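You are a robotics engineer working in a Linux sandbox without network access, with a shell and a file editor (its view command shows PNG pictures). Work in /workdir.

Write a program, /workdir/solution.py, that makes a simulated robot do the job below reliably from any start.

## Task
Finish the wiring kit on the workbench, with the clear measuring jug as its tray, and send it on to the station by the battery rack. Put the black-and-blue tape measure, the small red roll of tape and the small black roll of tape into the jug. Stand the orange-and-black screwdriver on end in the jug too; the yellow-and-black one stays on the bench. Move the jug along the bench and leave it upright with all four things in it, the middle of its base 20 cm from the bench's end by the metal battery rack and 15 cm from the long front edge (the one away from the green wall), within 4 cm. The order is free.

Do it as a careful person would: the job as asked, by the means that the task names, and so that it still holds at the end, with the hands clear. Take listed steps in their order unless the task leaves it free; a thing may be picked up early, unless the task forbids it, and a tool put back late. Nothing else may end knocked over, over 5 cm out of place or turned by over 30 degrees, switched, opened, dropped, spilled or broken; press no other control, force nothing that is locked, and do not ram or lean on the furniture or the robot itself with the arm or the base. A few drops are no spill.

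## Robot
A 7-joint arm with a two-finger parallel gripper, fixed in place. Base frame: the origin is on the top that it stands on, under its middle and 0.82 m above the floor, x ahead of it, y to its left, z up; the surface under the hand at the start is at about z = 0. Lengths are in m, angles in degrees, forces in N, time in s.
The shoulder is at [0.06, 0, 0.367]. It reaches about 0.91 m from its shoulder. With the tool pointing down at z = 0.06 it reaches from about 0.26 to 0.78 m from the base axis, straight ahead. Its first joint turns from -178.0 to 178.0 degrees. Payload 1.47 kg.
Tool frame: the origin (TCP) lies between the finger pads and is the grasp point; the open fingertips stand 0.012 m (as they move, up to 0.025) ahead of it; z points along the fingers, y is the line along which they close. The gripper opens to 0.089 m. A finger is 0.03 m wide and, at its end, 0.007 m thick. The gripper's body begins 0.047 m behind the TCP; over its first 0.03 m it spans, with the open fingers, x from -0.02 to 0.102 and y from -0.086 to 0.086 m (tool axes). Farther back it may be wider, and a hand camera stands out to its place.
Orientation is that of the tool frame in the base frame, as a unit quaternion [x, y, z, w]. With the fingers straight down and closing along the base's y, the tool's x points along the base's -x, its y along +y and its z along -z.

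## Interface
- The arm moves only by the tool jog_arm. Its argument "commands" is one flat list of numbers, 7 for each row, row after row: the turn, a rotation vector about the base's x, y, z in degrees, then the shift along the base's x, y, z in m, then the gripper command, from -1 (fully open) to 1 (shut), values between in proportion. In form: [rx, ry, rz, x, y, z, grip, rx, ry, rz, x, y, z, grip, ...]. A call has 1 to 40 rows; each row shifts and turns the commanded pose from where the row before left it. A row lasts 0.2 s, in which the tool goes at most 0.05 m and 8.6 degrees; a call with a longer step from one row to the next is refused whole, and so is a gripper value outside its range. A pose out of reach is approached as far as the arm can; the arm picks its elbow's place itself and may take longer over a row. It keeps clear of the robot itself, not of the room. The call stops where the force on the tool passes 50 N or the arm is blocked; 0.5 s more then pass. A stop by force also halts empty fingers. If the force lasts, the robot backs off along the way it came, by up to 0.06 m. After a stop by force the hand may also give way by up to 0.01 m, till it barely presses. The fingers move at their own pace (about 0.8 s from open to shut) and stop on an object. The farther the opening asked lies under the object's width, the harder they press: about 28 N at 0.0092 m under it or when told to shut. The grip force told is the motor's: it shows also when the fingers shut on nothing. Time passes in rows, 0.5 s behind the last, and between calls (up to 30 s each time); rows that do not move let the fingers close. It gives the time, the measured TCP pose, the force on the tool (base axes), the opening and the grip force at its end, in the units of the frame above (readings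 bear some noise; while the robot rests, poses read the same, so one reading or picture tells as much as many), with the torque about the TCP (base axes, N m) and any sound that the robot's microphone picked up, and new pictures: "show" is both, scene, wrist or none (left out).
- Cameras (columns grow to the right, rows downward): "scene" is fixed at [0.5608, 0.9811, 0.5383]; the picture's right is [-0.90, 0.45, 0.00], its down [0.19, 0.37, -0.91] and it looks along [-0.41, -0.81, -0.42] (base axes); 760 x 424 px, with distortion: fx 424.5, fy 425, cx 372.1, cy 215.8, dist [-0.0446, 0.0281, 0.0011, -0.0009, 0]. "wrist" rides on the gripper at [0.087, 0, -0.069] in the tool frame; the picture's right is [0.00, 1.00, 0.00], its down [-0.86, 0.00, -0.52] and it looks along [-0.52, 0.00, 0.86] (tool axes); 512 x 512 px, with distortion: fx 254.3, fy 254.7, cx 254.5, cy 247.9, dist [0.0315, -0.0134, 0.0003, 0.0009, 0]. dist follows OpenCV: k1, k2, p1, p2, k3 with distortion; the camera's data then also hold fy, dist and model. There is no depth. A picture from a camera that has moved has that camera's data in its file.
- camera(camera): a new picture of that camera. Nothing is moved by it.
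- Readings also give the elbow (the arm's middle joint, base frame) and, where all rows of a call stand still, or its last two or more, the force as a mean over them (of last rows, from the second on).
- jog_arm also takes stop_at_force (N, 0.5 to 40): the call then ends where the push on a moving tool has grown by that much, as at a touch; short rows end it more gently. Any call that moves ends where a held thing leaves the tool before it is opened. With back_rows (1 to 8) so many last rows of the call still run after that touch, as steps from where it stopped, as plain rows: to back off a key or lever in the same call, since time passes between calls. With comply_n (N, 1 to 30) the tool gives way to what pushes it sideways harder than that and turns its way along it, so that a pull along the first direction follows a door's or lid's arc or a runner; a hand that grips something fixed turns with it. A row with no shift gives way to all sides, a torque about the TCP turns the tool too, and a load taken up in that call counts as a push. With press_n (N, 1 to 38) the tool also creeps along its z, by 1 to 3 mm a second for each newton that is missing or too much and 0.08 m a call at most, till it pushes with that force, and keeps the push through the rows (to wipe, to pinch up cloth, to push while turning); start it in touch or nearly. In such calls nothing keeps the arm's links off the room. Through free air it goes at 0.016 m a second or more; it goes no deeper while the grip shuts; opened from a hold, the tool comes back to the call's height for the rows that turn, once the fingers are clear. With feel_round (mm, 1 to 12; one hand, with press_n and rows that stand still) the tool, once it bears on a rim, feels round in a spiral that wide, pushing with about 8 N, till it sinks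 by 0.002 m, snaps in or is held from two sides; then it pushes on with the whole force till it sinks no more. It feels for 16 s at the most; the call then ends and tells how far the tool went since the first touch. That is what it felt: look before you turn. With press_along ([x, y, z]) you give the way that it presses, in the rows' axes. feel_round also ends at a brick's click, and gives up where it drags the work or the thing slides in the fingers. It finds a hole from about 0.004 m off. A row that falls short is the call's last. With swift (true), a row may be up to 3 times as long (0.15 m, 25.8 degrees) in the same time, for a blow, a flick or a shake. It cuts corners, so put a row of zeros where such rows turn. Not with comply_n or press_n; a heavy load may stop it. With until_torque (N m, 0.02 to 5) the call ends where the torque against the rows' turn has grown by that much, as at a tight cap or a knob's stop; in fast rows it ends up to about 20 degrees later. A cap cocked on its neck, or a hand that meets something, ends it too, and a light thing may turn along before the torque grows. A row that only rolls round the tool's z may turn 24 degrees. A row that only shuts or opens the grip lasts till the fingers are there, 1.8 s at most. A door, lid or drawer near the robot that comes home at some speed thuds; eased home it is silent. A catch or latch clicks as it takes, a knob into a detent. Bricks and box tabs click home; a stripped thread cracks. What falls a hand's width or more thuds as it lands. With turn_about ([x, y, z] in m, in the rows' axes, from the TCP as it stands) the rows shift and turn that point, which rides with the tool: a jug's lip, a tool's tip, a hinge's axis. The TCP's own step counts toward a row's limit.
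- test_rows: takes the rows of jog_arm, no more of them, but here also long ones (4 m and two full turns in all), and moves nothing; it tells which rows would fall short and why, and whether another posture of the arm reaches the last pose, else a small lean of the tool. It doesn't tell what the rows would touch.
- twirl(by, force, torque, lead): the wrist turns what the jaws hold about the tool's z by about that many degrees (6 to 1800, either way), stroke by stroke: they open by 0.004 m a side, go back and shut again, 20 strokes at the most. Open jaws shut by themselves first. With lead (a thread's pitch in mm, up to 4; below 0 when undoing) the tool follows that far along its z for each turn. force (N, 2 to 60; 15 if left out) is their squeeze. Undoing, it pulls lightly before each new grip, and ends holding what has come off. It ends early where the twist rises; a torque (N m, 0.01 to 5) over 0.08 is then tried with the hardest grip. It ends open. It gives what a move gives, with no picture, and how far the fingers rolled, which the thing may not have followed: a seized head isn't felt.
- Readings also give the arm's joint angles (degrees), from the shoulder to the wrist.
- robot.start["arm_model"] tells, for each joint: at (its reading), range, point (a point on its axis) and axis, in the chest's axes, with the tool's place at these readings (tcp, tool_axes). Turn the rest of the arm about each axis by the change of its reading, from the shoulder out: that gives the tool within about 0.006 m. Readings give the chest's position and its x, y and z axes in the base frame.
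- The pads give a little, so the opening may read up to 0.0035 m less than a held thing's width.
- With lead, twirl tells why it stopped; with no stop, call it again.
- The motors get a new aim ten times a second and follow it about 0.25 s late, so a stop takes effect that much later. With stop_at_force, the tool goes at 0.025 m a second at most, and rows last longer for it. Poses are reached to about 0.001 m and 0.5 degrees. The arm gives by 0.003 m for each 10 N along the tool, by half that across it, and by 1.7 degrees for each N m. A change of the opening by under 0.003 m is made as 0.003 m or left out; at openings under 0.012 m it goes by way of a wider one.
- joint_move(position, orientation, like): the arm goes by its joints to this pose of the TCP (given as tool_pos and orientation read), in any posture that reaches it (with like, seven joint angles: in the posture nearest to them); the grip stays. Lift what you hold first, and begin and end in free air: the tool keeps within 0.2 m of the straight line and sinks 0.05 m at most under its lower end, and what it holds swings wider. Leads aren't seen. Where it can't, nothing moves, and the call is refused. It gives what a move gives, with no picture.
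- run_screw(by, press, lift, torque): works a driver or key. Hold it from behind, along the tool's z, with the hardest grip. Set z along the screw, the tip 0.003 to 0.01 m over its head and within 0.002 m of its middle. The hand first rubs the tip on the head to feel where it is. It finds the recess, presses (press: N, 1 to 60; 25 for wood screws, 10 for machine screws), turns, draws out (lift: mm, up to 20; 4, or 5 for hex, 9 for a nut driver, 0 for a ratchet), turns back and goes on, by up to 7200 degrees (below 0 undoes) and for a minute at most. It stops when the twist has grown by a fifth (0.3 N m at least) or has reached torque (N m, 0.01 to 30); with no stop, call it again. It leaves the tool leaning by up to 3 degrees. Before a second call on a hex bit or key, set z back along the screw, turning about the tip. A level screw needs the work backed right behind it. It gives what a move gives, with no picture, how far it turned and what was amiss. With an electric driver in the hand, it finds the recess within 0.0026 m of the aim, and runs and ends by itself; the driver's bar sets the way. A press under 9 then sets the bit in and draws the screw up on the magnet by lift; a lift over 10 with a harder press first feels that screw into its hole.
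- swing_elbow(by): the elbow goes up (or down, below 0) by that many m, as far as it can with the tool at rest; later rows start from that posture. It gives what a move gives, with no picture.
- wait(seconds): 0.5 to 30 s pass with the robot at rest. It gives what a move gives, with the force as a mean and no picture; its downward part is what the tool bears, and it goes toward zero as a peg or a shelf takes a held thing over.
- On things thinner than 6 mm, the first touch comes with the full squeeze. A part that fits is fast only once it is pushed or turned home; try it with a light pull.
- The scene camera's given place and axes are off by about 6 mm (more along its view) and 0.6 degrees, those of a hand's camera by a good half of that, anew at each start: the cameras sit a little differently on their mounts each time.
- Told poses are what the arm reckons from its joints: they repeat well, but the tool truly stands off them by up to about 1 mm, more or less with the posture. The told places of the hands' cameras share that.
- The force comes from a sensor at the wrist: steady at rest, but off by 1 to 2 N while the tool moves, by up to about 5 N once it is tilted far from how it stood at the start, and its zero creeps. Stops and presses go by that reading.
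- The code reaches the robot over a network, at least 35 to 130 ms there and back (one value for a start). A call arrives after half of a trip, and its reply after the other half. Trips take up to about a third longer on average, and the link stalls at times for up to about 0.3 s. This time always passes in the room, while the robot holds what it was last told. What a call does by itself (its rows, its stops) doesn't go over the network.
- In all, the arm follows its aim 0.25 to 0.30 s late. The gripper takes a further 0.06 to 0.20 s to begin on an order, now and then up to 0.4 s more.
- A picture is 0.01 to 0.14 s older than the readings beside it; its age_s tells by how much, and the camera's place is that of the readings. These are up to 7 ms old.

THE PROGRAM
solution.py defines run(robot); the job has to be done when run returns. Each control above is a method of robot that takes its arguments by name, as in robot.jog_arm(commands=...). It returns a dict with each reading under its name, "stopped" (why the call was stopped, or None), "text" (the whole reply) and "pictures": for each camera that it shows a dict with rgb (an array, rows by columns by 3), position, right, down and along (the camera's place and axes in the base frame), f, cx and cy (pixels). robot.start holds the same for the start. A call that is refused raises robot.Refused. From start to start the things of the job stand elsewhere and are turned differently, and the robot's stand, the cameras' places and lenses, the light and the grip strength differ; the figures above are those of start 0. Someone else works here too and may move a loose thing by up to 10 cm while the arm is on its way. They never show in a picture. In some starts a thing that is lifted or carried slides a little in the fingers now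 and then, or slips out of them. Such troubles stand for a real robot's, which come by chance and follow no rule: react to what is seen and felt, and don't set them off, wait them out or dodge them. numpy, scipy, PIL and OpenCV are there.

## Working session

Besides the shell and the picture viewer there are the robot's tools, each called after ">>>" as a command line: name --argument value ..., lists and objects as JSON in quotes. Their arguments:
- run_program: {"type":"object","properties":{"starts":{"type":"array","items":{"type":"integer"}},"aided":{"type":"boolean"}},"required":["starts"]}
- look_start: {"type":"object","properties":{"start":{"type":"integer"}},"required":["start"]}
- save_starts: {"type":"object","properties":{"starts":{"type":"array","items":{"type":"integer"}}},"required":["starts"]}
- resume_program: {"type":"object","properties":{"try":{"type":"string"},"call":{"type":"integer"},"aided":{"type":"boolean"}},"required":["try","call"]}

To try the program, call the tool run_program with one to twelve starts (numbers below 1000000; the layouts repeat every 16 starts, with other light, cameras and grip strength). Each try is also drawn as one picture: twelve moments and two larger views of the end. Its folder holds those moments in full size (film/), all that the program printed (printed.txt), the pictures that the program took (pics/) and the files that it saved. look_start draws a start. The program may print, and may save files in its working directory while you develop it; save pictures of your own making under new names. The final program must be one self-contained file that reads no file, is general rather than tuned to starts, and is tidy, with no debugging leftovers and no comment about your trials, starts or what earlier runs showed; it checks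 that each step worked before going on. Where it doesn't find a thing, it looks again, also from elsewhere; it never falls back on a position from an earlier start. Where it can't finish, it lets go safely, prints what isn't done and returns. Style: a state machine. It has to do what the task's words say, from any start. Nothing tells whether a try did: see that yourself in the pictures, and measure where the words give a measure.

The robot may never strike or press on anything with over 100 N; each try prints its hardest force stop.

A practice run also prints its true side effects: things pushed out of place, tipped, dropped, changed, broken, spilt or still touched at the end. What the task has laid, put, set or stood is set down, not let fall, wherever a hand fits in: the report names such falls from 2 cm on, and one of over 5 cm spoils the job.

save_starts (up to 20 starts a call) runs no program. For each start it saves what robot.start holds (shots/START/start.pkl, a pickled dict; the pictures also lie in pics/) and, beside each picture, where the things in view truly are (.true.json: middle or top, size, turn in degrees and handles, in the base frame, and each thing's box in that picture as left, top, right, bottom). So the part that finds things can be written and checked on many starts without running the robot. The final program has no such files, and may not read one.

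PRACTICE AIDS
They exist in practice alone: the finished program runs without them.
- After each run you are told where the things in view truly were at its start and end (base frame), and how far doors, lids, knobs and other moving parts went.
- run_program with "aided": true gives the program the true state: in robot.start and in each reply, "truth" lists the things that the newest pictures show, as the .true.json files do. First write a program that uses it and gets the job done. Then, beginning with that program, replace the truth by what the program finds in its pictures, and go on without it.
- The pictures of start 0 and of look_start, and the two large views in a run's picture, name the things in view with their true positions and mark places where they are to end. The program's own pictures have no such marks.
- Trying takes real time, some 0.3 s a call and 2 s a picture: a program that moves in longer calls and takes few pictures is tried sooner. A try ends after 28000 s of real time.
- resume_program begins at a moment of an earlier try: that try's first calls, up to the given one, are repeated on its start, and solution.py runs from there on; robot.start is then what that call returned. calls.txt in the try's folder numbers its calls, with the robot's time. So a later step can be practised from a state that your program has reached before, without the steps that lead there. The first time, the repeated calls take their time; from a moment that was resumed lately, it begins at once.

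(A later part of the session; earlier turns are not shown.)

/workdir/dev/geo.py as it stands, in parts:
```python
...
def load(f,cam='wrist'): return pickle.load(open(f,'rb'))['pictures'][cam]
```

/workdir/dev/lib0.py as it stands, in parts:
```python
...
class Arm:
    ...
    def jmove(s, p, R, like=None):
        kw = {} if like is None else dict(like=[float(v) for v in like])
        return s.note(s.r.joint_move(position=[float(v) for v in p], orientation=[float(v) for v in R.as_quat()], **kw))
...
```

View /workdir/v/a.png

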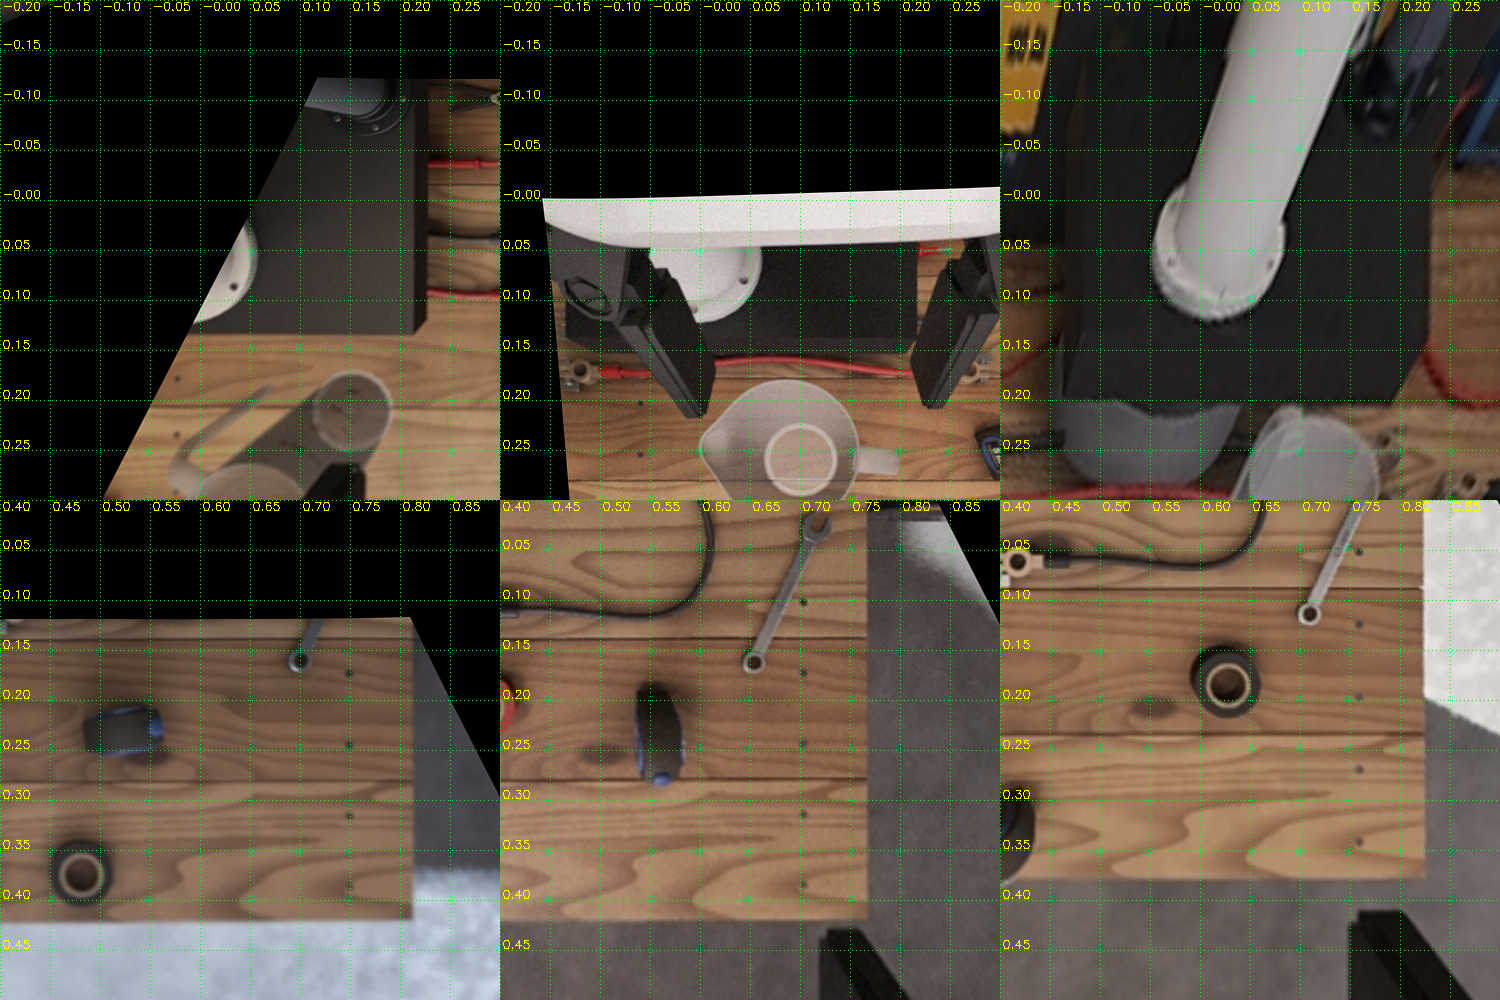

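View /workdir/v/b.png

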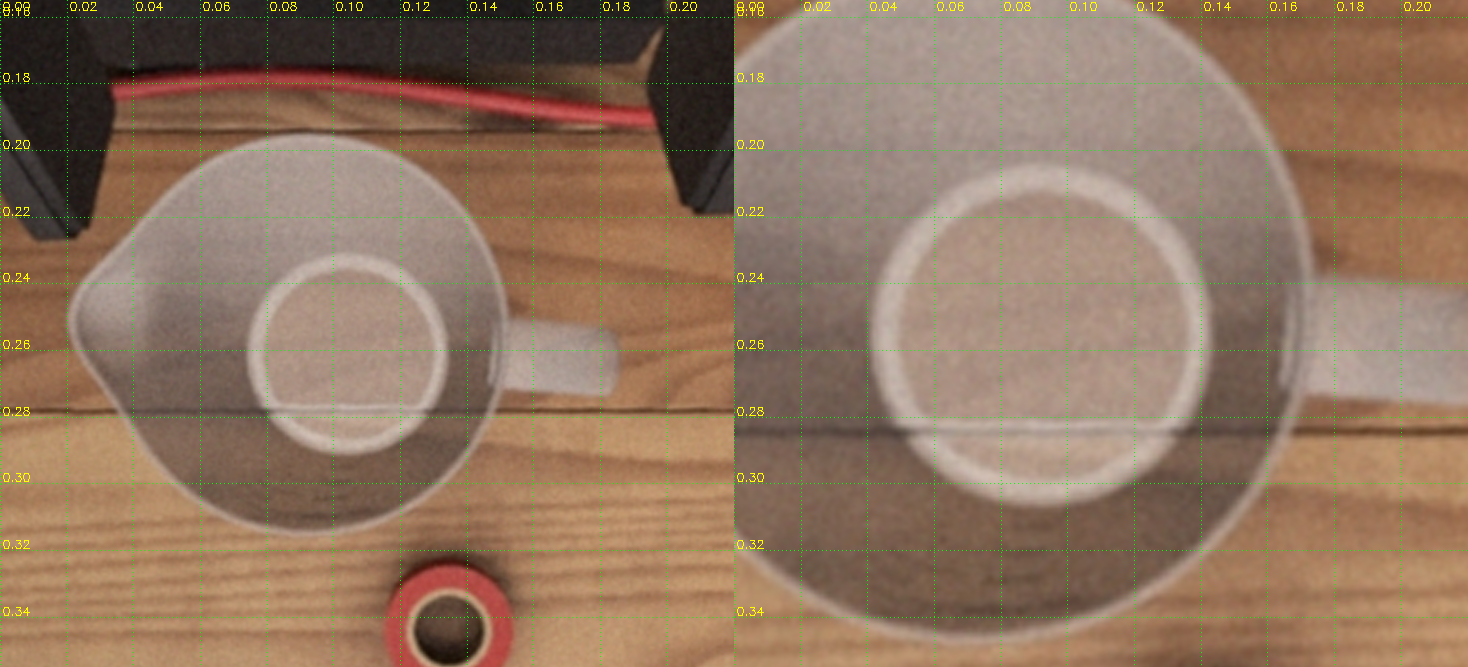

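```bash
cd /workdir; cat > dev/kin.py <<'EOF'
import numpy as np, pickle, cv2
from scipy.spatial.transform import Rotation

def wrap(a): return (np.asarray(a) + 180.0) % 360.0 - 180.0
def heading(a):
    a = np.radians(a); return np.stack([np.cos(a), np.sin(a)], -1)
def bearing(v):
    v = np.asarray(v); return np.degrees(np.arctan2(v[..., 1], v[..., 0]))

def frames(poses):
    poses = np.asarray(poses, float)
    angles = poses[..., 3:].reshape(-1, 3) * [1, -1, 1] + [0, 0, 180]
    return Rotation.from_euler("ZYX", angles, degrees=True).as_matrix().reshape(poses.shape[:-1] + (3, 3))

class Kinematics:
    def __init__(self, start):
        model, chest = start["arm_model"], np.array(start["chest position"])
        self.zero = np.radians(model["at"])
        self.low, self.high = np.radians(model["range"]).T
        self.axes = np.array(model["axis"]); self.axes /= np.linalg.norm(self.axes, axis=1)[:, None]
        self.points = np.array(model["point"]) + chest
        self.tcp = np.array(model["tcp"]) + chest
        self.tool = Rotation.from_matrix(np.array(model["tool_axes"]).T).as_matrix()
        self.shoulder = self.points[0]
        self.skew = np.array([np.cross(np.eye(3), a) for a in self.axes])

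    def forward(self, q):
        turn, shift = np.tile(np.eye(3), (len(q), 1, 1)), np.zeros((len(q), 3))
        points, axes = [], []
        for j, k in enumerate(self.skew):
            points.append(turn @ self.points[j] + shift); axes.append(turn @ self.axes[j])
            a = (q[:, j] - self.zero[j])[:, None, None]
            turn = turn @ (np.eye(3) + np.sin(a) * k + (1 - np.cos(a)) * (k @ k))
            shift = points[-1] - turn @ self.points[j]
        return turn @ self.tcp + shift, turn @ self.tool, np.stack(points, 1), np.stack(axes, 1)

    def solve(self, poses, q, steps, pull):
        want = frames(poses); q = q.copy()
        for step in range(steps + 1):
            tcp, tool, points, axes = self.forward(q)
            spin = Rotation.from_matrix(want @ tool.transpose(0, 2, 1)).as_rotvec()
            error = np.hstack([poses[:, :3] - tcp, 0.25 * spin])
            if step == steps: break
            jac = np.concatenate([np.cross(axes, tcp[:, None] - points), 0.25 * axes], 2)
            inverse = jac @ np.linalg.inv(jac.transpose(0, 2, 1) @ jac + 1e-4 * np.eye(6))
            rest = -pull * q * [0, 0, 1, 0, 0.15, 0, 0] * (step < steps - 6)
            move = rest + (inverse @ (error - (rest[:, None] @ jac)[:, 0])[..., None])[..., 0]
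            move /= np.maximum(1, np.abs(move).max(1, keepdims=True) / 0.35)
            q = np.clip(q + move, self.low + 0.03, self.high - 0.03)
        return q, np.linalg.norm(error, axis=1), points

    def posture(self, poses):
        wrist = poses[:, :3] - 0.247 * frames(poses)[:, :, 2]
        azimuth = bearing(wrist - self.shoulder)
        q = np.tile([0.0, 0, 0, 120, 0, 60, 0], (len(poses), 1))
        q[:, 0], q[:, 6] = azimuth, wrap(azimuth - poses[:, 3])
        return self.solve(poses, np.radians(q), 40, 0.4)
EOF
cat > dev/t1.py <<'EOF'
import sys,time; sys.path.insert(0,'/workdir/dev')
from kin import *
np.set_printoptions(precision=3,suppress=True,linewidth=200)
k=Kinematics(pickle.load(open('shots/8/start.pkl','rb')))
print(k.forward(np.radians([[33.8,-3.5,-21.5,163.8,-3.3,19.6,15.1]]))[0])
for z in (0.025,0.11,0.25,0.4):
  for pitch,yaw in ((0,0),(0,90),(10,170),(-10,0),(45,90),(45,60),(45,150)):
    r=np.arange(0.14,0.8,0.01)
    P=np.array([[0.06+x,0,z,yaw,pitch,0] for x in r])
    t=time.time(); q,e,pts=k.posture(P)
    ok=e<0.002
    i=np.argmax(ok)
    print(z,pitch,yaw,'r from %.2f to %.2f'%(r[ok].min(),r[ok].max()), ok.sum(), np.degrees(q[i]).round(), pts[i,4], round(time.time()-t,3))
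EOF
python3 dev/t1.py
cat dev/kin.py dev/lib0.py > solution.py; cat >> solution.py <<'EOF'

def run(robot):
    np.set_printoptions(precision=3,suppress=True,linewidth=200)
    a = Arm(robot); k = Kinematics(robot.start)
    for P in ([0.27,0.0,0.3,0,0,0],[0.25,-0.08,0.3,-90,0,0],[0.209,-0.08,0.25,-98,30,0],[0.209,-0.08,0.25,-98,0,0],[0.209,-0.08,0.25,82,0,0],[0.223,0.096,0.25,30,-10,0],[0.223,0.096,0.25,30,0,0],[0.199,0.165,0.25,130,0,0]):
        P=np.array([P],float); q,e,_=k.posture(P)
        print('POSE',P[0],np.degrees(q[0]).round(),e)
        try:
            a.jmove(P[0,:3], Rot.from_matrix(frames(P)[0]), like=np.degrees(q[0])); print('  got',a.last['joint angles'],a.last['time_s'],a.last['stopped'])
        except robot.Refused as ex: print('  refused',ex); continue
        n=int((P[0,2]-0.02)/0.03)
        rep=robot.test_rows(commands=[0,0,0,0,0,-0.03,0]*n); print('  ',{k_:v for k_,v in rep.items() if k_ not in('truth','pictures')})
EOF
```

```text
[[0.35  0.068 0.119]]
0.025 0 0 r from 0.19 to 0.72 54 [  0.  22.  -0. 178.   0. -20.   0.] [ 0.174 -0.     0.272] 0.022
0.025 0 90 r from 0.19 to 0.72 54 [  0.  22.  -0. 178.   0. -20. -90.] [ 0.174 -0.     0.272] 0.02
0.025 10 170 r from 0.15 to 0.67 53 [  -6.   17.    2.  179.   -5.   -6. -170.] [ 0.177 -0.008  0.281] 0.019
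0.025 -10 0 r from 0.15 to 0.67 53 [  0.  17.   0. 179.  -0.  -6.   0.] [ 0.178 -0.     0.281] 0.021
0.025 45 90 r from 0.28 to 0.68 41 [ -29.   32.    5.  145.   60.   44. -173.] [ 0.332 -0.121  0.253] 0.02
0.025 45 60 r from 0.36 to 0.77 42 [ -22.   32.    3.  143.   95.   43. -173.] [ 0.351 -0.1    0.253] 0.02
0.025 45 150 r from 0.24 to 0.54 31 [ -15.   35.    4.  135.   14.   54. -173.] [ 0.401 -0.068  0.253] 0.02
0.11 0 0 r from 0.22 to 0.72 51 [  0. -15.   0. 179.  -0.  16.   0.] [ 0.204 -0.     0.357] 0.02
0.11 0 90 r from 0.22 to 0.72 51 [  0. -15.   0. 179.  -0.  16. -90.] [ 0.204 -0.     0.357] 0.02
0.11 10 170 r from 0.18 to 0.68 51 [  -0.  -18.   -1.  178.    3.   30. -173.] [ 0.207 -0.003  0.366] 0.019
0.11 -10 0 r from 0.18 to 0.68 51 [  0. -18.   0. 178.  -0.  30.   0.] [ 0.208 -0.     0.366] 0.019
0.11 45 90 r from 0.14 to 0.70 57 [ -43.   -2.   -0.  172.   41.   52. -171.] [ 0.188 -0.121  0.337] 0.02
0.11 45 60 r from 0.18 to 0.78 61 [ -42.   -7.   -1.  178.   69.   47. -169.] [ 0.166 -0.098  0.337] 0.019
0.11 45 150 r from 0.20 to 0.55 36 [ -14.   15.    1.  147.   13.   63. -173.] [ 0.361 -0.068  0.338] 0.019
0.25 0 0 r from 0.14 to 0.71 58 [  0. -83.   0. 179.  -0.  84.   0.] [ 0.124 -0.     0.497] 0.019
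0.25 0 90 r from 0.14 to 0.71 58 [  0. -83.   0. 179.  -0.  84. -90.] [ 0.124 -0.     0.497] 0.021
0.25 10 170 r from 0.14 to 0.66 53 [  -2.  -65.   -0.  173.    1.   82. -172.] [ 0.167 -0.004  0.506] 0.02
0.25 -10 0 r from 0.14 to 0.66 53 [  0. -64.  -0. 173.   0.  82.   0.] [ 0.168 -0.     0.506] 0.02
0.25 45 90 r from 0.14 to 0.70 57 [ -50.  -41.   -2.  169.   26.   89. -150.] [ 0.162 -0.128  0.471] 0.02
0.25 45 60 r from 0.19 to 0.79 61 [ -51.  -58.   -4.  179.   38.   81. -126.] [ 0.125 -0.093  0.456] 0.02
0.25 45 150 r from 0.14 to 0.54 41 [ -16.  -20.   -0.  154.    9.   90. -170.] [ 0.299 -0.072  0.477] 0.02
0.4 0 0 r from 0.14 to 0.66 53 [  0. -71.   0. 151.  -0. 100.   0.] [ 0.124 -0.     0.647] 0.019
0.4 0 90 r from 0.14 to 0.66 53 [  0. -71.   0. 151.  -0. 100. -90.] [ 0.124 -0.     0.647] 0.019
0.4 10 170 r from 0.14 to 0.61 48 [  -2.  -61.   -0.  147.    1.  104. -172.] [ 0.167 -0.005  0.656] 0.022
0.4 -10 0 r from 0.14 to 0.61 48 [  0. -60.   0. 147.   0. 104.   0.] [ 0.168 -0.     0.656] 0.019
0.4 45 90 r from 0.14 to 0.66 53 [ -54.  -50.   -1.  149.   27.  117. -140.] [ 0.151 -0.133  0.616] 0.018
0.4 45 60 r from 0.14 to 0.76 63 [ -75.  -67.   -2.  157.   33.  121. -127.] [ 0.076 -0.093  0.606] 0.018
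0.4 45 150 r from 0.14 to 0.50 37 [ -18.  -30.   -0.  136.   10.  118. -167.] [ 0.297 -0.076  0.627] 0.018
```

>>> run_program --starts '[8]'

```text
start 8: the program ran to its end; ended at 13 s after 13 calls; force stops 0; side effects: none; picture: runs/004_start8/film.png
truly, at the start (base frame, m): tape measure middle [0.226, 0.552, 0.033], turned 0.0 degrees; measuring jug middle [0.35, 0.068, 0.073], turned 91.0 degrees; insulating tape middle [0.202, 0.387, 0.01], turned -125.0 degrees; insulating tape middle [0.294, 0.237, 0.01], turned 114.0 degrees; cross screwdriver middle [0.292, -0.299, 0.015], turned -177.0 degrees; workbench top [0.0, -0.18, 0.0], turned 90.0 degrees; black inverter clamp middle [0.11, 0.379, 0.007], turned 90.0 degrees; wing nut of the black inverter clamp middle [0.127, 0.35, 0.008], turned to 0.0 degrees (shut 0.0, open 180.0); black inverter lead middle [-0.042, 0.561, 0.006]; wing nut of the right red link clamp middle [0.118, 0.291, 0.008], turned to -0.0 degrees (shut 0.0, open 180.0); wing nut of the right black link clamp middle [0.048, 0.291, 0.008], turned to -0.0 degrees (shut 0.0, open 180.0); spanner middle [0.094, 0.685, 0.004], turned 155.0 degrees; right red link clamp middle [0.135, 0.261, 0.007], turned -90.0 degrees; right black link clamp middle [0.065, 0.261, 0.007], turned -90.0 degrees; red post cover middle [-0.204, 0.249, 0.188], turned 0.0 degrees
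truly, at the end (base frame, m): tape measure middle [0.226, 0.552, 0.033], turned 0.0 degrees; measuring jug middle [0.35, 0.068, 0.073], turned 91.0 degrees; insulating tape middle [0.202, 0.387, 0.01], turned -125.0 degrees; insulating tape middle [0.294, 0.237, 0.01], turned 114.0 degrees; cross screwdriver middle [0.292, -0.299, 0.015], turned -177.0 degrees; workbench top [0.0, -0.18, 0.0], turned 90.0 degrees; right red link clamp middle [0.135, 0.261, 0.007], turned -90.0 degrees; wing nut of the right red link clamp middle [0.118, 0.291, 0.008], turned to -0.0 degrees (shut 0.0, open 180.0); right black link clamp middle [0.065, 0.261, 0.007], turned -90.0 degrees; red link cable middle [0.127, 0.01, 0.006]; wing nut of the black inverter clamp middle [0.127, 0.35, 0.008], turned to 0.0 degrees (shut 0.0, open 180.0); black link cable middle [0.057, 0.01, 0.006]; black inverter clamp middle [0.11, 0.379, 0.007], turned 90.0 degrees; red post cover middle [-0.204, 0.249, 0.188], turned 0.0 degrees; right bench drawer middle [0.209, 0.387, -0.119], slid to 0.0 (shut 0.0, open 0.36); flat screwdriver middle [0.35, -0.155, 0.015], turned 90.0 degrees
truly, parts that move: wing nut of the black inverter clamp turns from 0 (shut) to 180 (open) degrees: 0 at the start, 0 to 0 on the way, 0 at the end; wing nut of the right red link clamp turns from 0 (shut) to 180 (open) degrees: -0 at the start, -0 to -0 on the way, -0 at the end; wing nut of the right black link clamp turns from 0 (shut) to 180 (open) degrees: -0 at the start, -0 to -0 on the way, -0 at the end; wing nut of the left red link clamp turns from 0 (shut) to 180 (open) degrees: 0 at the start, 0 to 0 on the way, 0 at the end; wing nut of the left black link clamp turns from 0 (shut) to 180 (open) degrees: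 0 at the start, 0 to 0 on the way, 0 at the end; multimeter dial turns from -50 (shut) to 50 (open) degrees: 0 at the start, 0 to 0 on the way, 0 at the end; middle bench drawer slides from 0 (shut) to 360 (open) mm: 0 at the start, 0 to 0 on the way, 0 at the end; right bench drawer slides from 0 (shut) to 360 (open) mm: 0 at the start, 0 to 0 on the way, 0 at the end
POSE [0.27 0.   0.3  0.   0.   0.  ] [  0. -57.   0. 164.  -0.  73.   0.] [0.]
  got [0.0, -56.7, -0.2, 163.5, -0.1, 73.3, 0.2] 2.7 None
   {'stopped': None, 'text': 'every row is in reach', 'every row is in reach': ''}
POSE [  0.25  -0.08   0.3  -90.     0.     0.  ] [-23. -58.   0. 164.  -0.  74.  67.] [0.]
  refused it found no way there; nothing moved
POSE [  0.209  -0.08    0.25  -98.     30.      0.   ] [ 10. -68.   3. 178. -26.  81. 115.] [0.]
  got [9.3, -67.2, 3.6, 177.9, -25.5, 80.6, 115.1] 5.8 None
   {'stopped': None, 'text': "would fall short: row 4, 5, 6, 7 (row 4: the arm would meet the robot's body; short by 0.013 m and 0.0 degrees; no clear posture reaches the last pose from here; it does with the tool turned by [-9.0, 11.0, -5.0] degrees about the base axes)", 'would fall short': "row 4, 5, 6, 7 (row 4: the arm would meet the robot's body; short by 0.013 m and 0.0 degrees; no clear posture reaches the last pose from here; it does with the tool turned by [-9.0, 11.0, -5.0] degrees about the base axes)"}
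POSE [  0.209  -0.08    0.25  -98.      0.      0.   ] [-28. -70.   0. 176.  -0.  74.  70.] [0.]
  refused it found no way there; nothing moved
POSE [ 0.209 -0.08   0.25  82.     0.     0.   ] [ -28.  -70.    0.  176.   -0.   74. -110.] [0.]
  refused it found no way there; nothing moved
POSE [  0.223   0.096   0.25   30.    -10.      0.   ] [ 30. -47.  -0. 166.   0.  71.   0.] [0.]
  got [30.0, -47.2, 0.6, 166.1, 0.5, 71.2, 0.0] 9.0 None
   {'stopped': None, 'text': 'every row is in reach', 'every row is in reach': ''}
POSE [ 0.223  0.096  0.25  30.     0.     0.   ] [ 31. -62.   0. 174.  -0.  68.   1.] [0.]
  got [30.0, -61.7, 0.5, 173.6, 0.6, 68.2, -0.1] 10.1 None
   {'stopped': None, 'text': 'every row is in reach', 'every row is in reach': ''}
POSE [  0.199   0.165   0.25  130.      0.      0.   ] [ 50. -52.   0. 170.  -0.  62. -80.] [0.]
  got [50.0, -52.3, -0.1, 170.0, -0.2, 62.3, -80.0] 12.5 None
   {'stopped': None, 'text': "would fall short: row 7 (row 7: the arm would meet the robot's body; short by 0.021 m and 0.0 degrees; no clear posture reaches the last pose from here; it does with the tool turned by [-10.0, 11.0, 0.0] degrees about the base axes)", 'would fall short': "row 7 (row 7: the arm would meet the robot's body; short by 0.021 m and 0.0 degrees; no clear posture reaches the last pose from here; it does with the tool turned by [-10.0, 11.0, 0.0] degrees about the base axes)"}
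```

```bash
cd /workdir; df -h . | tail -1; cat > dev/p1_base.py <<'EOF'
"""Packs the wiring kit into the measuring jug and takes the jug to the battery rack's end.

A pose is [x, y, z, yaw, pitch, roll]: at pitch = roll = 0 the fingers point straight down and
the tool's x (the camera's side) points along yaw; pitch swings the fingers toward that side.
"""
from dataclasses import dataclass, replace
from itertools import product

import cv2
import numpy as np
from scipy import ndimage, optimize
from scipy.spatial.transform import Rotation

# The task's measures.
FROM_END, FROM_FRONT = 0.20, 0.15

# The robot.
SHOULDER = np.array([0.06, 0.0, 0.367])
PLATE = np.array([[-0.17, -0.14, 0.05], [0.14, 0.22, 0.10]])
COLUMN_RADIUS = 0.065
FULL_GAP = 0.089
CAMERA_AT = np.array([0.087, 0.0, -0.069])
SAFE_HEIGHT = 0.27

# The things.
JUG_HEIGHT, JUG_RIM, JUG_BASE, JUG_FLOOR = 0.145, 0.060, 0.051, 0.004
JUG_SPOUT, JUG_HANDLE = 0.072, 0.101
ROLL_RADIUS, ROLL_HEIGHT = 0.031, 0.019
MEASURE_SIZE = (0.072, 0.032, 0.067)
DRIVER_LENGTH, DRIVER_RADIUS = 0.204, 0.016
JUG, RED, BLACK, MEASURE = "jug", "red roll", "black roll", "tape measure"
DRIVER, SPARE = "orange screwdriver", "yellow screwdriver"


@dataclass
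class Thing:
    """Where a thing is. yaw points along a jug's handle or toward a screwdriver's tip."""
    kind: str
    xy: np.ndarray
    yaw: float = 0.0
    flat: bool = True
    score: float = 0.0


class Setback(Exception):
    """A step didn't work out; the state machine takes stock and tries again."""


# ---------------------------------------------------------------- geometry

def wrap(angle):
    return (np.asarray(angle) + 180.0) % 360.0 - 180.0


def heading(angle):
    return np.stack([np.cos(np.radians(angle)), np.sin(np.radians(angle))], -1)


def bearing(vector):
    vector = np.asarray(vector)
    return np.degrees(np.arctan2(vector[..., 1], vector[..., 0]))


def norm(vector):
    return np.linalg.norm(vector, axis=-1)


def pose_at(xy, z, yaw, pitch=0.0, roll=0.0):
    return np.array([xy[0], xy[1], z, yaw, pitch, roll], float)


def at_height(pose, z):
    return np.r_[pose[:2], z, pose[3:]]


def rotation(poses):
    angles = np.asarray(poses)[..., 3:] * [1, -1, 1] + [0, 0, 180]
    return Rotation.from_euler("ZYX", angles, degrees=True)


def to_base(poses, points):
    """Points given in the tool frame, at one pose or many."""
    poses = np.asarray(poses)
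    return points @ np.swapaxes(rotation(poses).as_matrix(), -1, -2) + poses[..., None, :3]


def to_tool(pose, points):
    return (points - pose[:3]) @ rotation(pose).as_matrix()


def placed(points, xy, yaw):
    """Points given in a thing's own frame, in the base frame."""
    c, s = heading(yaw)
    return points @ np.array([[c, s, 0], [-s, c, 0], [0, 0, 1]]) + [xy[0], xy[1], 0]


def unplaced(points, xy, yaw):
    return placed(points - [xy[0], xy[1], 0], (0, 0), -yaw)


def circle(radius, z, count=24):
    return np.c_[radius * heading(np.arange(count) * 360 / count), np.full(count, z)]


def lattice(low, high, counts):
    return np.array(list(product(*map(np.linspace, low, high, counts))))


def azimuth(pose):
    return bearing(np.asarray(pose)[..., :2] - SHOULDER[:2])


def unwound(pose):
    """The same pose, with the yaw that the wrist gets to without passing its stop."""
    return np.r_[pose[:3], azimuth(pose) + wrap(pose[3] - azimuth(pose)), pose[4:]]


def densify(way, step, turn):
    poses = [way[0]]
    for a, b in zip(way, way[1:]):
        count = int(np.ceil(max(norm(b[:3] - a[:3]) / step, np.abs(b[3:] - a[3:]).sum() / turn)))
        poses += list(np.linspace(a, b, count + 1)[1:])
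    return np.array(poses)


def fingertip(gap):
    """How far the fingertips stand ahead of the TCP; they swing on 55 mm links."""
    return np.sqrt(0.055 ** 2 - (0.0355 - (FULL_GAP - gap) / 2) ** 2) - 0.030


def finger_points(gap):
    """Points on the finger and its knuckle on the tool's +y side."""
    inner, tip = gap / 2, fingertip(gap)
    outline = ((0.0, 0.007), (0.012, 0.011), (0.025, 0.012), (0.038, 0.018), (0.048, 0.026),
               (0.058, 0.035), (0.070, 0.047), (0.085, 0.040))
    return np.array([[x, y, tip - back] for back, thick in outline
                     for x in (-0.015, 0, 0.015) for y in (inner, inner + thick)])


def hand_points(gap):
    """Points on the whole hand and the wrist, in the tool frame."""
    finger = finger_points(gap)
    body = [lattice((-x, -0.05, z), (x, 0.05, z), (3, 7, 1))
            for x, z in ((0.02, -0.047), (0.027, -0.07), (0.036, -0.10), (0.038, -0.13))]
    wrist = [circle(0.042, z, 10) for z in np.arange(-0.16, -0.3, -0.03)]
    camera = lattice((0.074, -0.014, -0.10), (0.110, 0.014, -0.060), (3, 2, 3))
    strut = np.linspace((0.08, 0, -0.09), (0.04, 0, -0.125), 4)
    return np.vstack([finger, finger * [1, -1, 1], *body, *wrist, camera, strut])


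def box_distance(points, low, high):
    out = np.maximum(np.subtract(low, points), np.subtract(points, high))
    return norm(np.maximum(out, 0)) + np.minimum(out.max(-1), 0)


def extent(thing):
    """Length, width and height of a roll or the tape measure, as it rests."""
    if thing.kind == MEASURE:
        length, thick, height = MEASURE_SIZE
    else:
        length, thick, height = 2 * ROLL_RADIUS, ROLL_HEIGHT, 2 * ROLL_RADIUS
    return (length, height, thick) if thing.flat else (length, thick, height)


def jug_radius(z):
    return JUG_BASE + (JUG_RIM - JUG_BASE) * np.clip(z / JUG_HEIGHT, 0, 1)


def distance_to(thing, points):
    """Distance of points from a thing; the jug is hollow."""
    p = unplaced(points, thing.xy, thing.yaw)
    radius, z = norm(p[..., :2]), p[..., 2]
    if thing.kind == JUG:
        wall = np.hypot(radius - jug_radius(z) + 0.001, np.maximum(z - JUG_HEIGHT, 0)) - 0.001
        handle = box_distance(p, (JUG_RIM, -0.011, 0.03), (JUG_HANDLE, 0.011, 0.138))
        spout = box_distance(p, (-JUG_SPOUT, -0.015, 0.115), (-JUG_RIM, 0.015, JUG_HEIGHT))
        return np.minimum(wall, np.minimum(handle, spout))
    if thing.kind in (DRIVER, SPARE):
        half = DRIVER_LENGTH / 2
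        return np.minimum(box_distance(p, (-half, -0.017, -1), (0, 0.017, 0.031)),
                          box_distance(p, (0, -0.004, -1), (half + 0.01, 0.004, 0.02)))
    length, width, height = extent(thing)
    return box_distance(p, (-length / 2, -width / 2, -1), (length / 2, width / 2, height))


def distance_to_stand(points):
    """Distance from the robot's own plate and column."""
    column = norm(points[..., :2] - SHOULDER[:2]) - COLUMN_RADIUS
    return np.minimum(box_distance(points, *PLATE), column)


def outline_points(thing):
    """Points on a thing as it rests, for keeping it clear of others while it is carried."""
    if thing.kind == JUG:
        parts = [circle(jug_radius(z), z) for z in np.linspace(0, JUG_HEIGHT, 6)]
        own = np.vstack(parts + [np.linspace((JUG_HANDLE, 0, 0.03), (JUG_HANDLE, 0, 0.135), 5)])
    elif thing.kind == DRIVER:
        half = DRIVER_LENGTH / 2
        own = np.vstack([lattice((-half, -0.015, 0), (0, 0.015, 0.03), (6, 2, 2)),
                         np.linspace((0, 0, 0.015), (half, 0, 0.015), 8)])
    elif thing.kind != MEASURE and thing.flat:
        own = np.vstack([circle(ROLL_RADIUS, z, 12) for z in (0, ROLL_HEIGHT)])
    else:
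        length, width, height = 0.9 * np.array(extent(thing))
        own = lattice((-length / 2, -width / 2, 0), (length / 2, width / 2, height), (3, 3, 3))
    return placed(own, thing.xy, thing.yaw)

EOF
cat > dev/p2_arm.py <<'EOF'

# ---------------------------------------------------------------- the arm

class Arm:
    """Moves the tool along ways (lists of poses) and keeps the newest readings."""

    def __init__(self, robot):
        self.robot = robot
        self.reading = robot.start
        self.grip = -1.0

    @property
    def pose(self):
        yaw, pitch, roll = Rotation.from_quat(self.reading["orientation"]).as_euler("ZYX", True)
        pose = np.r_[self.reading["tool_pos"], yaw, -pitch, wrap(roll - 180)]
        joints = self.reading["joint angles"]
        guess = azimuth(pose) - np.clip(joints[6] + joints[4] * np.cos(np.radians(joints[5])),
                                        -150, 150)
        pose[3] = guess + wrap(yaw - guess)
        return pose

    @property
    def gap(self):
        return self.reading["finger_gap"]

    def _rows(self, way, step, turn):
        poses = densify([self.pose, *way], step, turn)
        turns = (rotation(poses[1:]) * rotation(poses[:-1]).inv()).as_rotvec(degrees=True)
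        return np.c_[turns, np.diff(poses[:, :3], axis=0), np.full(len(turns), self.grip)]

    def _jog(self, rows, **options):
        self.reading = self.robot.jog_arm(commands=np.ravel(rows).tolist(), **options)
        return self.reading["stopped"]

    def reaches(self, way):
        rows = self._rows(way, 0.3, 30.0)
        if len(rows) > 40:
            return False
        return "fall short" not in self.robot.test_rows(commands=rows.ravel().tolist())["text"]

    def follow(self, way, step=0.04, turn=7.5):
        rows = self._rows(way, step, turn)
        for first in range(0, len(rows), 40):
            if self._jog(rows[first:first + 40]):
                raise Setback(f"the arm was stopped: {self.reading['stopped']}")
        if norm(self.pose[:3] - way[-1][:3]) > 0.008:
            raise Setback("the arm fell short")

    def feel(self, goal, force):
        """Goes straight to goal, or to the first touch. Returns how much of the way is left."""
        step = max(0.005, norm(goal[:3] - self.pose[:3]) / 38)
        self._jog(self._rows([goal], step, 7.5), stop_at_force=force)
        return norm(self.pose[:3] - goal[:3])

    def set_gap(self, gap):
        self.grip = float(np.clip(1 - 2 * gap / FULL_GAP, -1, 1))
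        self._jog([0, 0, 0, 0, 0, 0, self.grip])

    def weight(self):
        """The downward force on the tool, at rest."""
        self.reading = self.robot.wait(seconds=0.6)
        return -self.reading["wrist_force"][2]

    def straighten(self):
        """Brings the joints to their plain, elbow-up posture over the bench's front strip."""
        home = pose_at((0.34, 0.34), 0.36, 50.0)
        try:
            self.reading = self.robot.joint_move(
                position=home[:3].tolist(), orientation=rotation(home).as_quat().tolist(),
                like=[50.0, -15.0, 0.0, 125.0, 0.0, 70.0, 0.0])
        except self.robot.Refused:
            pass

    def picture(self):
        return self.robot.camera(camera="wrist")["pictures"]["wrist"]


def route(start, goal, height):
    """Up to height, across (round the robot's column) and down to goal."""
    way = [at_height(start, max(start[2], height)), at_height(goal, max(goal[2], height))]
    a, b = way[0][:2] - SHOULDER[:2], way[1][:2] - SHOULDER[:2]
    share = np.clip(-a @ (b - a) / max((b - a) @ (b - a), 1e-9), 0, 1)
    nearest = a + share * (b - a)
    if norm(nearest) < min(0.27, norm(a) - 0.01, norm(b) - 0.01):
        via = way[0] + share * (way[1] - way[0])
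        via[:2] = SHOULDER[:2] + 0.28 * (nearest / norm(nearest) if nearest[0] > 0.05
                                         else np.array([1.0, 0.0]))
        way.insert(1, via)
    return way + [goal]


def strain(pose):
    """How awkward a pose is for the arm: 0 is easy, from about 3 on it is hardly reached."""
    flange = pose[:3] - 0.247 * rotation(pose).as_matrix()[:, 2] - SHOULDER
    span = np.hypot(norm(flange[:2]) - 0.076, flange[2])
    twist = abs(pose[3] - azimuth(pose))
    return (max(0, 0.19 - span) / 0.025 + max(0, span - 0.60) / 0.02
            + max(0, twist - 120) / 25 + twist / 400)

EOF
```

```text
/dev/vda        252G  1.5G   80G   2% /
```

```bash
cd /workdir; cat > dev/aided_task.py <<'EOF'
import json, pickle
SURVEY = [pose_at((0.33, y), 0.42, yaw) for y, yaw in ((0.52, 20), (0.10, 0), (-0.30, -15))]

class Job:
    def __init__(self, robot):
        self.robot = robot; self.arm = Arm(robot); self.world = {}; self.inside = set(); self.goal=None
        self.n = 0; self.log = []; self.load = None; self.truth={}
        self.take(robot.start, robot.start['pictures'])

    def take(self, rep, pics):
        for t in rep['truth']:
            if t['name']=='workbench': self.goal = np.array(t['top'][:2])+[0.27,0.75]
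            if 'centre' not in t or 'yaw' not in t: continue
            xy=np.array(t['centre'][:2]); kind=None; flat=True
            if t['name']=='measuring jug': kind=JUG; xy=xy-0.0145*heading(t['yaw'])
            if t['name']=='tape measure': kind=MEASURE; flat=t['foot_top_z'][1]-t['foot_top_z'][0]<0.045
            if t['name']=='cross screwdriver': kind=DRIVER
            if t['name']=='flat screwdriver': kind=SPARE
            if t['name']=='insulating tape':
                rolls=[u for u in rep['truth'] if u['name']==t['name']]
                if len(rolls)==2: kind=RED if t is rolls[0] else BLACK
                else:
                    ks=[k for k in (RED,BLACK) if k in self.truth]
                    if len(ks)<2: continue
                    kind=min(ks,key=lambda k:norm(np.subtract(self.truth[k]['centre'],t['centre'])))
                flat=t['tilt']<45 or t['tilt']>135
            if kind is None: continue
            old=self.truth.get(kind); self.truth[kind]=t
            held = self.load is not None and self.load.kind==kind
            if old and not held and kind in self.world and norm(np.subtract(old['centre'],t['centre']))>0.004: print('MOVED',kind,old['centre'],t['centre'],old['yaw'],t['yaw'],'t',self.arm.reading['time_s'],'tool',self.arm.pose[:3].round(3))
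            if kind in self.inside or held: continue
            self.world[kind]=Thing(kind,xy,t['yaw'],flat)

    def look(self, tag):
        rep=self.robot.camera(camera='wrist'); self.take(rep, rep['pictures'])
        c=dict(rep['pictures']['wrist']); name=f"L{self.n:02d}_{tag}"; self.n+=1
        cv2.imwrite(name+'.png', c.pop('rgb')[:,:,::-1])
        self.log.append(dict(name=name,cam=c,truth=rep['truth'],pose=self.arm.pose,gap=self.arm.gap,known={k:dict(v) for k,v in self.truth.items()},inside=set(self.inside),held=self.load and self.load.kind, goal=self.goal))
        pickle.dump(self.log,open('looks.pkl','wb'))

    def say(self,w):
        l=self.arm.reading
        print(w,'t',l['time_s'],np.round(self.arm.pose,3).tolist(),'gap',l['finger_gap'],'Fz',l['wrist_force'][2],'J',np.round(l['joint angles']).tolist(),'elb',l['elbow'][2])

    def clearance(self, way, points, ignore=()):
        cloud = to_base(densify(way, 0.012, 5.0), points).reshape(-1,3)
        cloud = cloud[cloud[:,2]<0.45]
        return min([distance_to_stand(cloud).min()]+[distance_to(t,cloud).min() for k,t in self.world.items() if k not in ignore])

    def best(self, options, what):
        for i,(cost, way, *rest) in enumerate(sorted(options, key=lambda o:o[0])[:25]):
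            if self.arm.reaches(way):
                print(what,'option',i,'of',len(options),'cost %.2f'%cost)
                return way, *rest
        raise Setback('no way to '+what)

    def look_over(self, xy, tag, z=0.36):
        now=self.arm.pose; options=[]
        for yaw,pitch in product(range(0,360,20),(15,5)):
            pose=pose_at((0,0),0,yaw,pitch); pose[:3]=np.r_[xy,z]-to_base(pose,CAMERA_AT[None])[0]
            pose=unwound(pose)
            options.append((strain(pose)+abs(pose[3]-now[3])/150+(pitch!=15)*0.5, route(now,pose,SAFE_HEIGHT)))
        way,=self.best(options,'look'); self.arm.follow(way); self.look(tag)

    def grasps(self, thing):
        if thing.kind==DRIVER:
            spot=thing.xy+(DRIVER_LENGTH/2-0.170)*heading(thing.yaw); width,gap,low=0.032,0.06,0.003
            choices=[(thing.yaw+180,p,c) for p,c in ((-10,0),(0,0.3),(-20,0.5))]
        else:
            length,width,height=extent(thing); spot=thing.xy; gap=min(FULL_GAP,width+0.034); low=max(0.003,height-0.027)
            yaws=range(0,360,15) if thing.flat and thing.kind!=MEASURE else (thing.yaw,thing.yaw+180)
            choices=[(y,p,abs(p)/8) for y in yaws for p in (0,-8,8,-16,16,-24,24)]
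        for yaw,pitch,cost in choices:
            tip=fingertip(width); s,c=np.sin(np.radians(pitch)),np.cos(np.radians(pitch))
            pose=unwound(pose_at(spot-(tip-0.01)*s*heading(yaw), low+tip*c+0.015*abs(s), yaw,pitch))
            yield cost,pose,gap,width

    def pick(self, kind):
        arm=self.arm
        for attempt in range(4):
            thing=self.world[kind]; options=[]; now=arm.pose
            for cost,pose,gap,width in self.grasps(thing):
                room=self.clearance([at_height(pose,0.2),pose],hand_points(gap),[kind])
                if room>0.004: options.append((cost+strain(pose)+max(0,0.03-room)/0.01+abs(pose[3]-now[3])/400, route(now,pose,SAFE_HEIGHT),gap,width))
            way,gap,width=self.best(options,'pick '+kind); grasp=way[-1]
            arm.grip=1-2*gap/FULL_GAP
            arm.follow(way[:-1]); self.look('high_'+kind.split()[0])
            if norm(self.world[kind].xy-thing.xy)>0.005: continue
            arm.follow([at_height(grasp,grasp[2]+0.08)]); self.look('low_'+kind.split()[0])
            if norm(self.world[kind].xy-thing.xy)>0.005: continue
            break
        left=arm.feel(grasp,5); self.say('down %.3f'%left)
        self.look('at_'+kind.split()[0])
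        arm.set_gap(width-0.012); self.say('gripped')
        if abs(arm.gap-width)>0.005: raise Setback('missed')
        self.load=self.world.pop(kind); self.grasp=arm.pose; self.width=arm.gap
        self.points=to_tool(arm.pose,outline_points(thing))
        self.look('grip_'+kind.split()[0])

    def inhand(self,w):
        t=self.truth[self.load.kind]; print('  inhand',w,self.load.kind,to_tool(self.arm.pose,np.array([t['centre']]))[0].round(3),t['tilt'],t['foot_top_z'],self.arm.gap)

    def stow(self):
        arm=self.arm; kind=self.load.kind; self.inhand('start')
        opening=self.width+0.007; hand=hand_points(opening)
        for attempt in range(4):
            jug=self.world[JUG]; now=arm.pose; options=[]
            high=JUG_HEIGHT+0.03+self.grasp[2]
            for yaw,dp in product(range(0,360,15),(0,-10,10)):
                pose=pose_at((0,0),0,yaw,self.grasp[4]+dp)
                centre=to_base(pose,self.points).mean(0)
                pose[:2]=jug.xy-centre[:2]; pose=unwound(pose)
                zs=np.arange(high,0.08,-0.003)
                cloud=to_base(np.array([at_height(pose,z) for z in zs]),hand)
                free=np.minimum(distance_to(jug,cloud),distance_to_stand(cloud)).min(1)>0.003
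                pose[2]=zs[np.argmin(np.r_[free,False])-1]
                if not free[0]: continue
                options.append((strain(pose)+abs(dp)/8+pose[2]/0.01+abs(pose[3]-now[3])/200, route(now,pose,high+0.03)))
            way,=self.best(options,'stow'); arm.follow(way[:-1]); self.look('over_'+kind.split()[0]); self.inhand('over')
            if norm(self.world[JUG].xy-jug.xy)<0.004: break
        arm.follow([at_height(way[-1],high-0.01)])
        left=arm.feel(way[-1],3); self.say('in %.3f'%left)
        if left>0.002: arm.follow([arm.pose+[0,0,0.003,0,0,0]])
        arm.set_gap(opening); self.inside.add(kind); self.load=None
        arm.follow([at_height(arm.pose,SAFE_HEIGHT)])
        self.look_over(self.world[JUG].xy,'jug_after_'+kind.split()[0]); print('  now',self.truth[kind])

    def move_jug(self):
        arm=self.arm
        for attempt in range(4):
            jug=self.world[JUG]; now=arm.pose; options=[]
            for angle,side in product((50,70,90,110,125,-50,-70,-90,-110,-125),(1,-1)):
                out=jug.yaw+angle
                pose=pose_at((0,0),0,out+90*side,0,-3.5*side)
                pad=np.r_[jug.xy+(jug_radius(0.128)-0.001)*heading(out),0.128]
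                pose[:3]=pad-to_base(pose,np.array([[0,0,0.008]]))[0]; pose=unwound(pose)
                room=self.clearance([at_height(pose,0.2),pose],hand_points(0.028),[JUG])
                if room>0.004: options.append((strain(pose)+max(0,0.03-room)/0.01+abs(pose[3]-now[3])/400, route(now,pose,SAFE_HEIGHT)))
            way,=self.best(options,'pinch'); grasp=way[-1]
            arm.follow(way[:-1]); self.look('pinch')
            if norm(self.world[JUG].xy-jug.xy)<0.004: break
        arm.set_gap(0.028); arm.follow([at_height(grasp,0.19)])
        left=arm.feel(grasp,4); self.say('down %.3f'%left); w0=arm.weight()
        arm.set_gap(0); self.say('pinched'); grasp=arm.pose
        self.load=self.world.pop(JUG); self.points=to_tool(grasp,outline_points(jug))
        options=[]
        for turn,lift in product(range(-180,181,20),(0.025,0.06)):
            pose=grasp+[0,0,0,turn,0,0]; pose[:2]=placed(np.r_[grasp[:2]-jug.xy,0],self.goal,turn)[:2]
            way=route(grasp,pose,grasp[2]+lift)
            room=self.clearance(way,self.points)
            if room>0.004: options.append((strain(pose)+abs(turn)/100+lift*20+max(0,0.03-room)/0.01,way))
        way,=self.best(options,'carry')
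        arm.follow(way[:1],step=0.01); print('weight',arm.weight()-w0); self.say('lifted'); self.look('jug_lifted'); print(self.truth[JUG])
        arm.follow(way[1:-1],step=0.025,turn=4); self.look('jug_carried'); print(self.truth[JUG]); self.say('carried')
        left=arm.feel(way[-1]-[0,0,0.002,0,0,0],7); self.say('set %.3f'%left)
        arm.set_gap(0.022); self.load=None; arm.follow([at_height(arm.pose,SAFE_HEIGHT)])
        self.look_over(self.goal,'jug_goal'); print('  now',self.truth[JUG],self.world[JUG].xy-self.goal)

    def stand(self):
        arm=self.arm; self.inhand('start'); jug=self.world[JUG]; now=arm.pose
        tip=self.points[-1]
        m=self.truth[MEASURE]; rolls=np.mean([self.truth[k]['centre'][:2] for k in (RED,BLACK)],0)
        out=max((m['yaw']+90,m['yaw']-90),key=lambda a:norm(jug.xy+0.04*heading(a)-rolls))
        spot=jug.xy+0.041*heading(out); options=[]
        for rel in range(-60,61,15):
            yaw=azimuth(jug.xy)+rel; d=heading(out-yaw)
            pose=pose_at((0,0),0,yaw,90+self.grasp[4]+5*d[0])
            pose[:3]=np.r_[spot,JUG_FLOOR]-to_base(pose,tip[None])[0]
            over=pose+[0,0,0.17,0,0,0]
            front=pose_at(jug.xy-0.2*heading(90),0.10,yaw,self.grasp[4])
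            way=route(now,front,0.10)+[at_height(front,0.22),over,pose]
            room=self.clearance([over,pose],hand_points(0.045))
            if room>0.004: options.append((abs(rel)/40+max(0,0.02-room)/0.01,way))
        way,=self.best(options,'stand')
        arm.follow(way[:-3]); self.look('driver_carried'); self.inhand('carried')
        arm.follow(way[-3:-1]); self.look('driver_over'); self.inhand('over'); self.say('over')
        left=arm.feel(way[-1]-[0,0,0.008,0,0,0],3); self.say('in %.3f'%left); self.look('driver_in'); self.inhand('in')
        arm.set_gap(0.055); self.inside.add(DRIVER); self.load=None
        back=arm.pose.copy(); back[:3]=to_base(back,np.array([[0,0,-0.07]]))[0]
        arm.follow([back,at_height(back,0.3)],step=0.02)
        self.look_over(jug.xy,'jug_final',0.42); print('  now',self.truth[DRIVER],self.world[JUG].xy-self.goal); self.say('end')

def run(robot):
    job=Job(robot); arm=job.arm
    try:
        for pose in SURVEY:
            arm.follow(route(arm.pose,unwound(pose),0.3)); job.look('survey'); job.say('survey')
        job.look_over(job.world[JUG].xy,'jug_first')
        for kind in (BLACK,RED,MEASURE):
            job.pick(kind); job.stow()
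        job.move_jug()
        job.pick(DRIVER); job.stand()
    except Setback as e:
        print('SETBACK',e); job.say('setback'); print(arm.reading['text'][-300:]); job.look('setback'); print(job.truth.get(job.load.kind) if job.load else '')
        arm.weight(); job.look('setback'); print(job.truth.get(job.load.kind) if job.load else '')
EOF
cat dev/p1_base.py dev/p2_arm.py dev/aided_task.py > solution.py; python3 -c "import solution"
```

```text
(no output)
```

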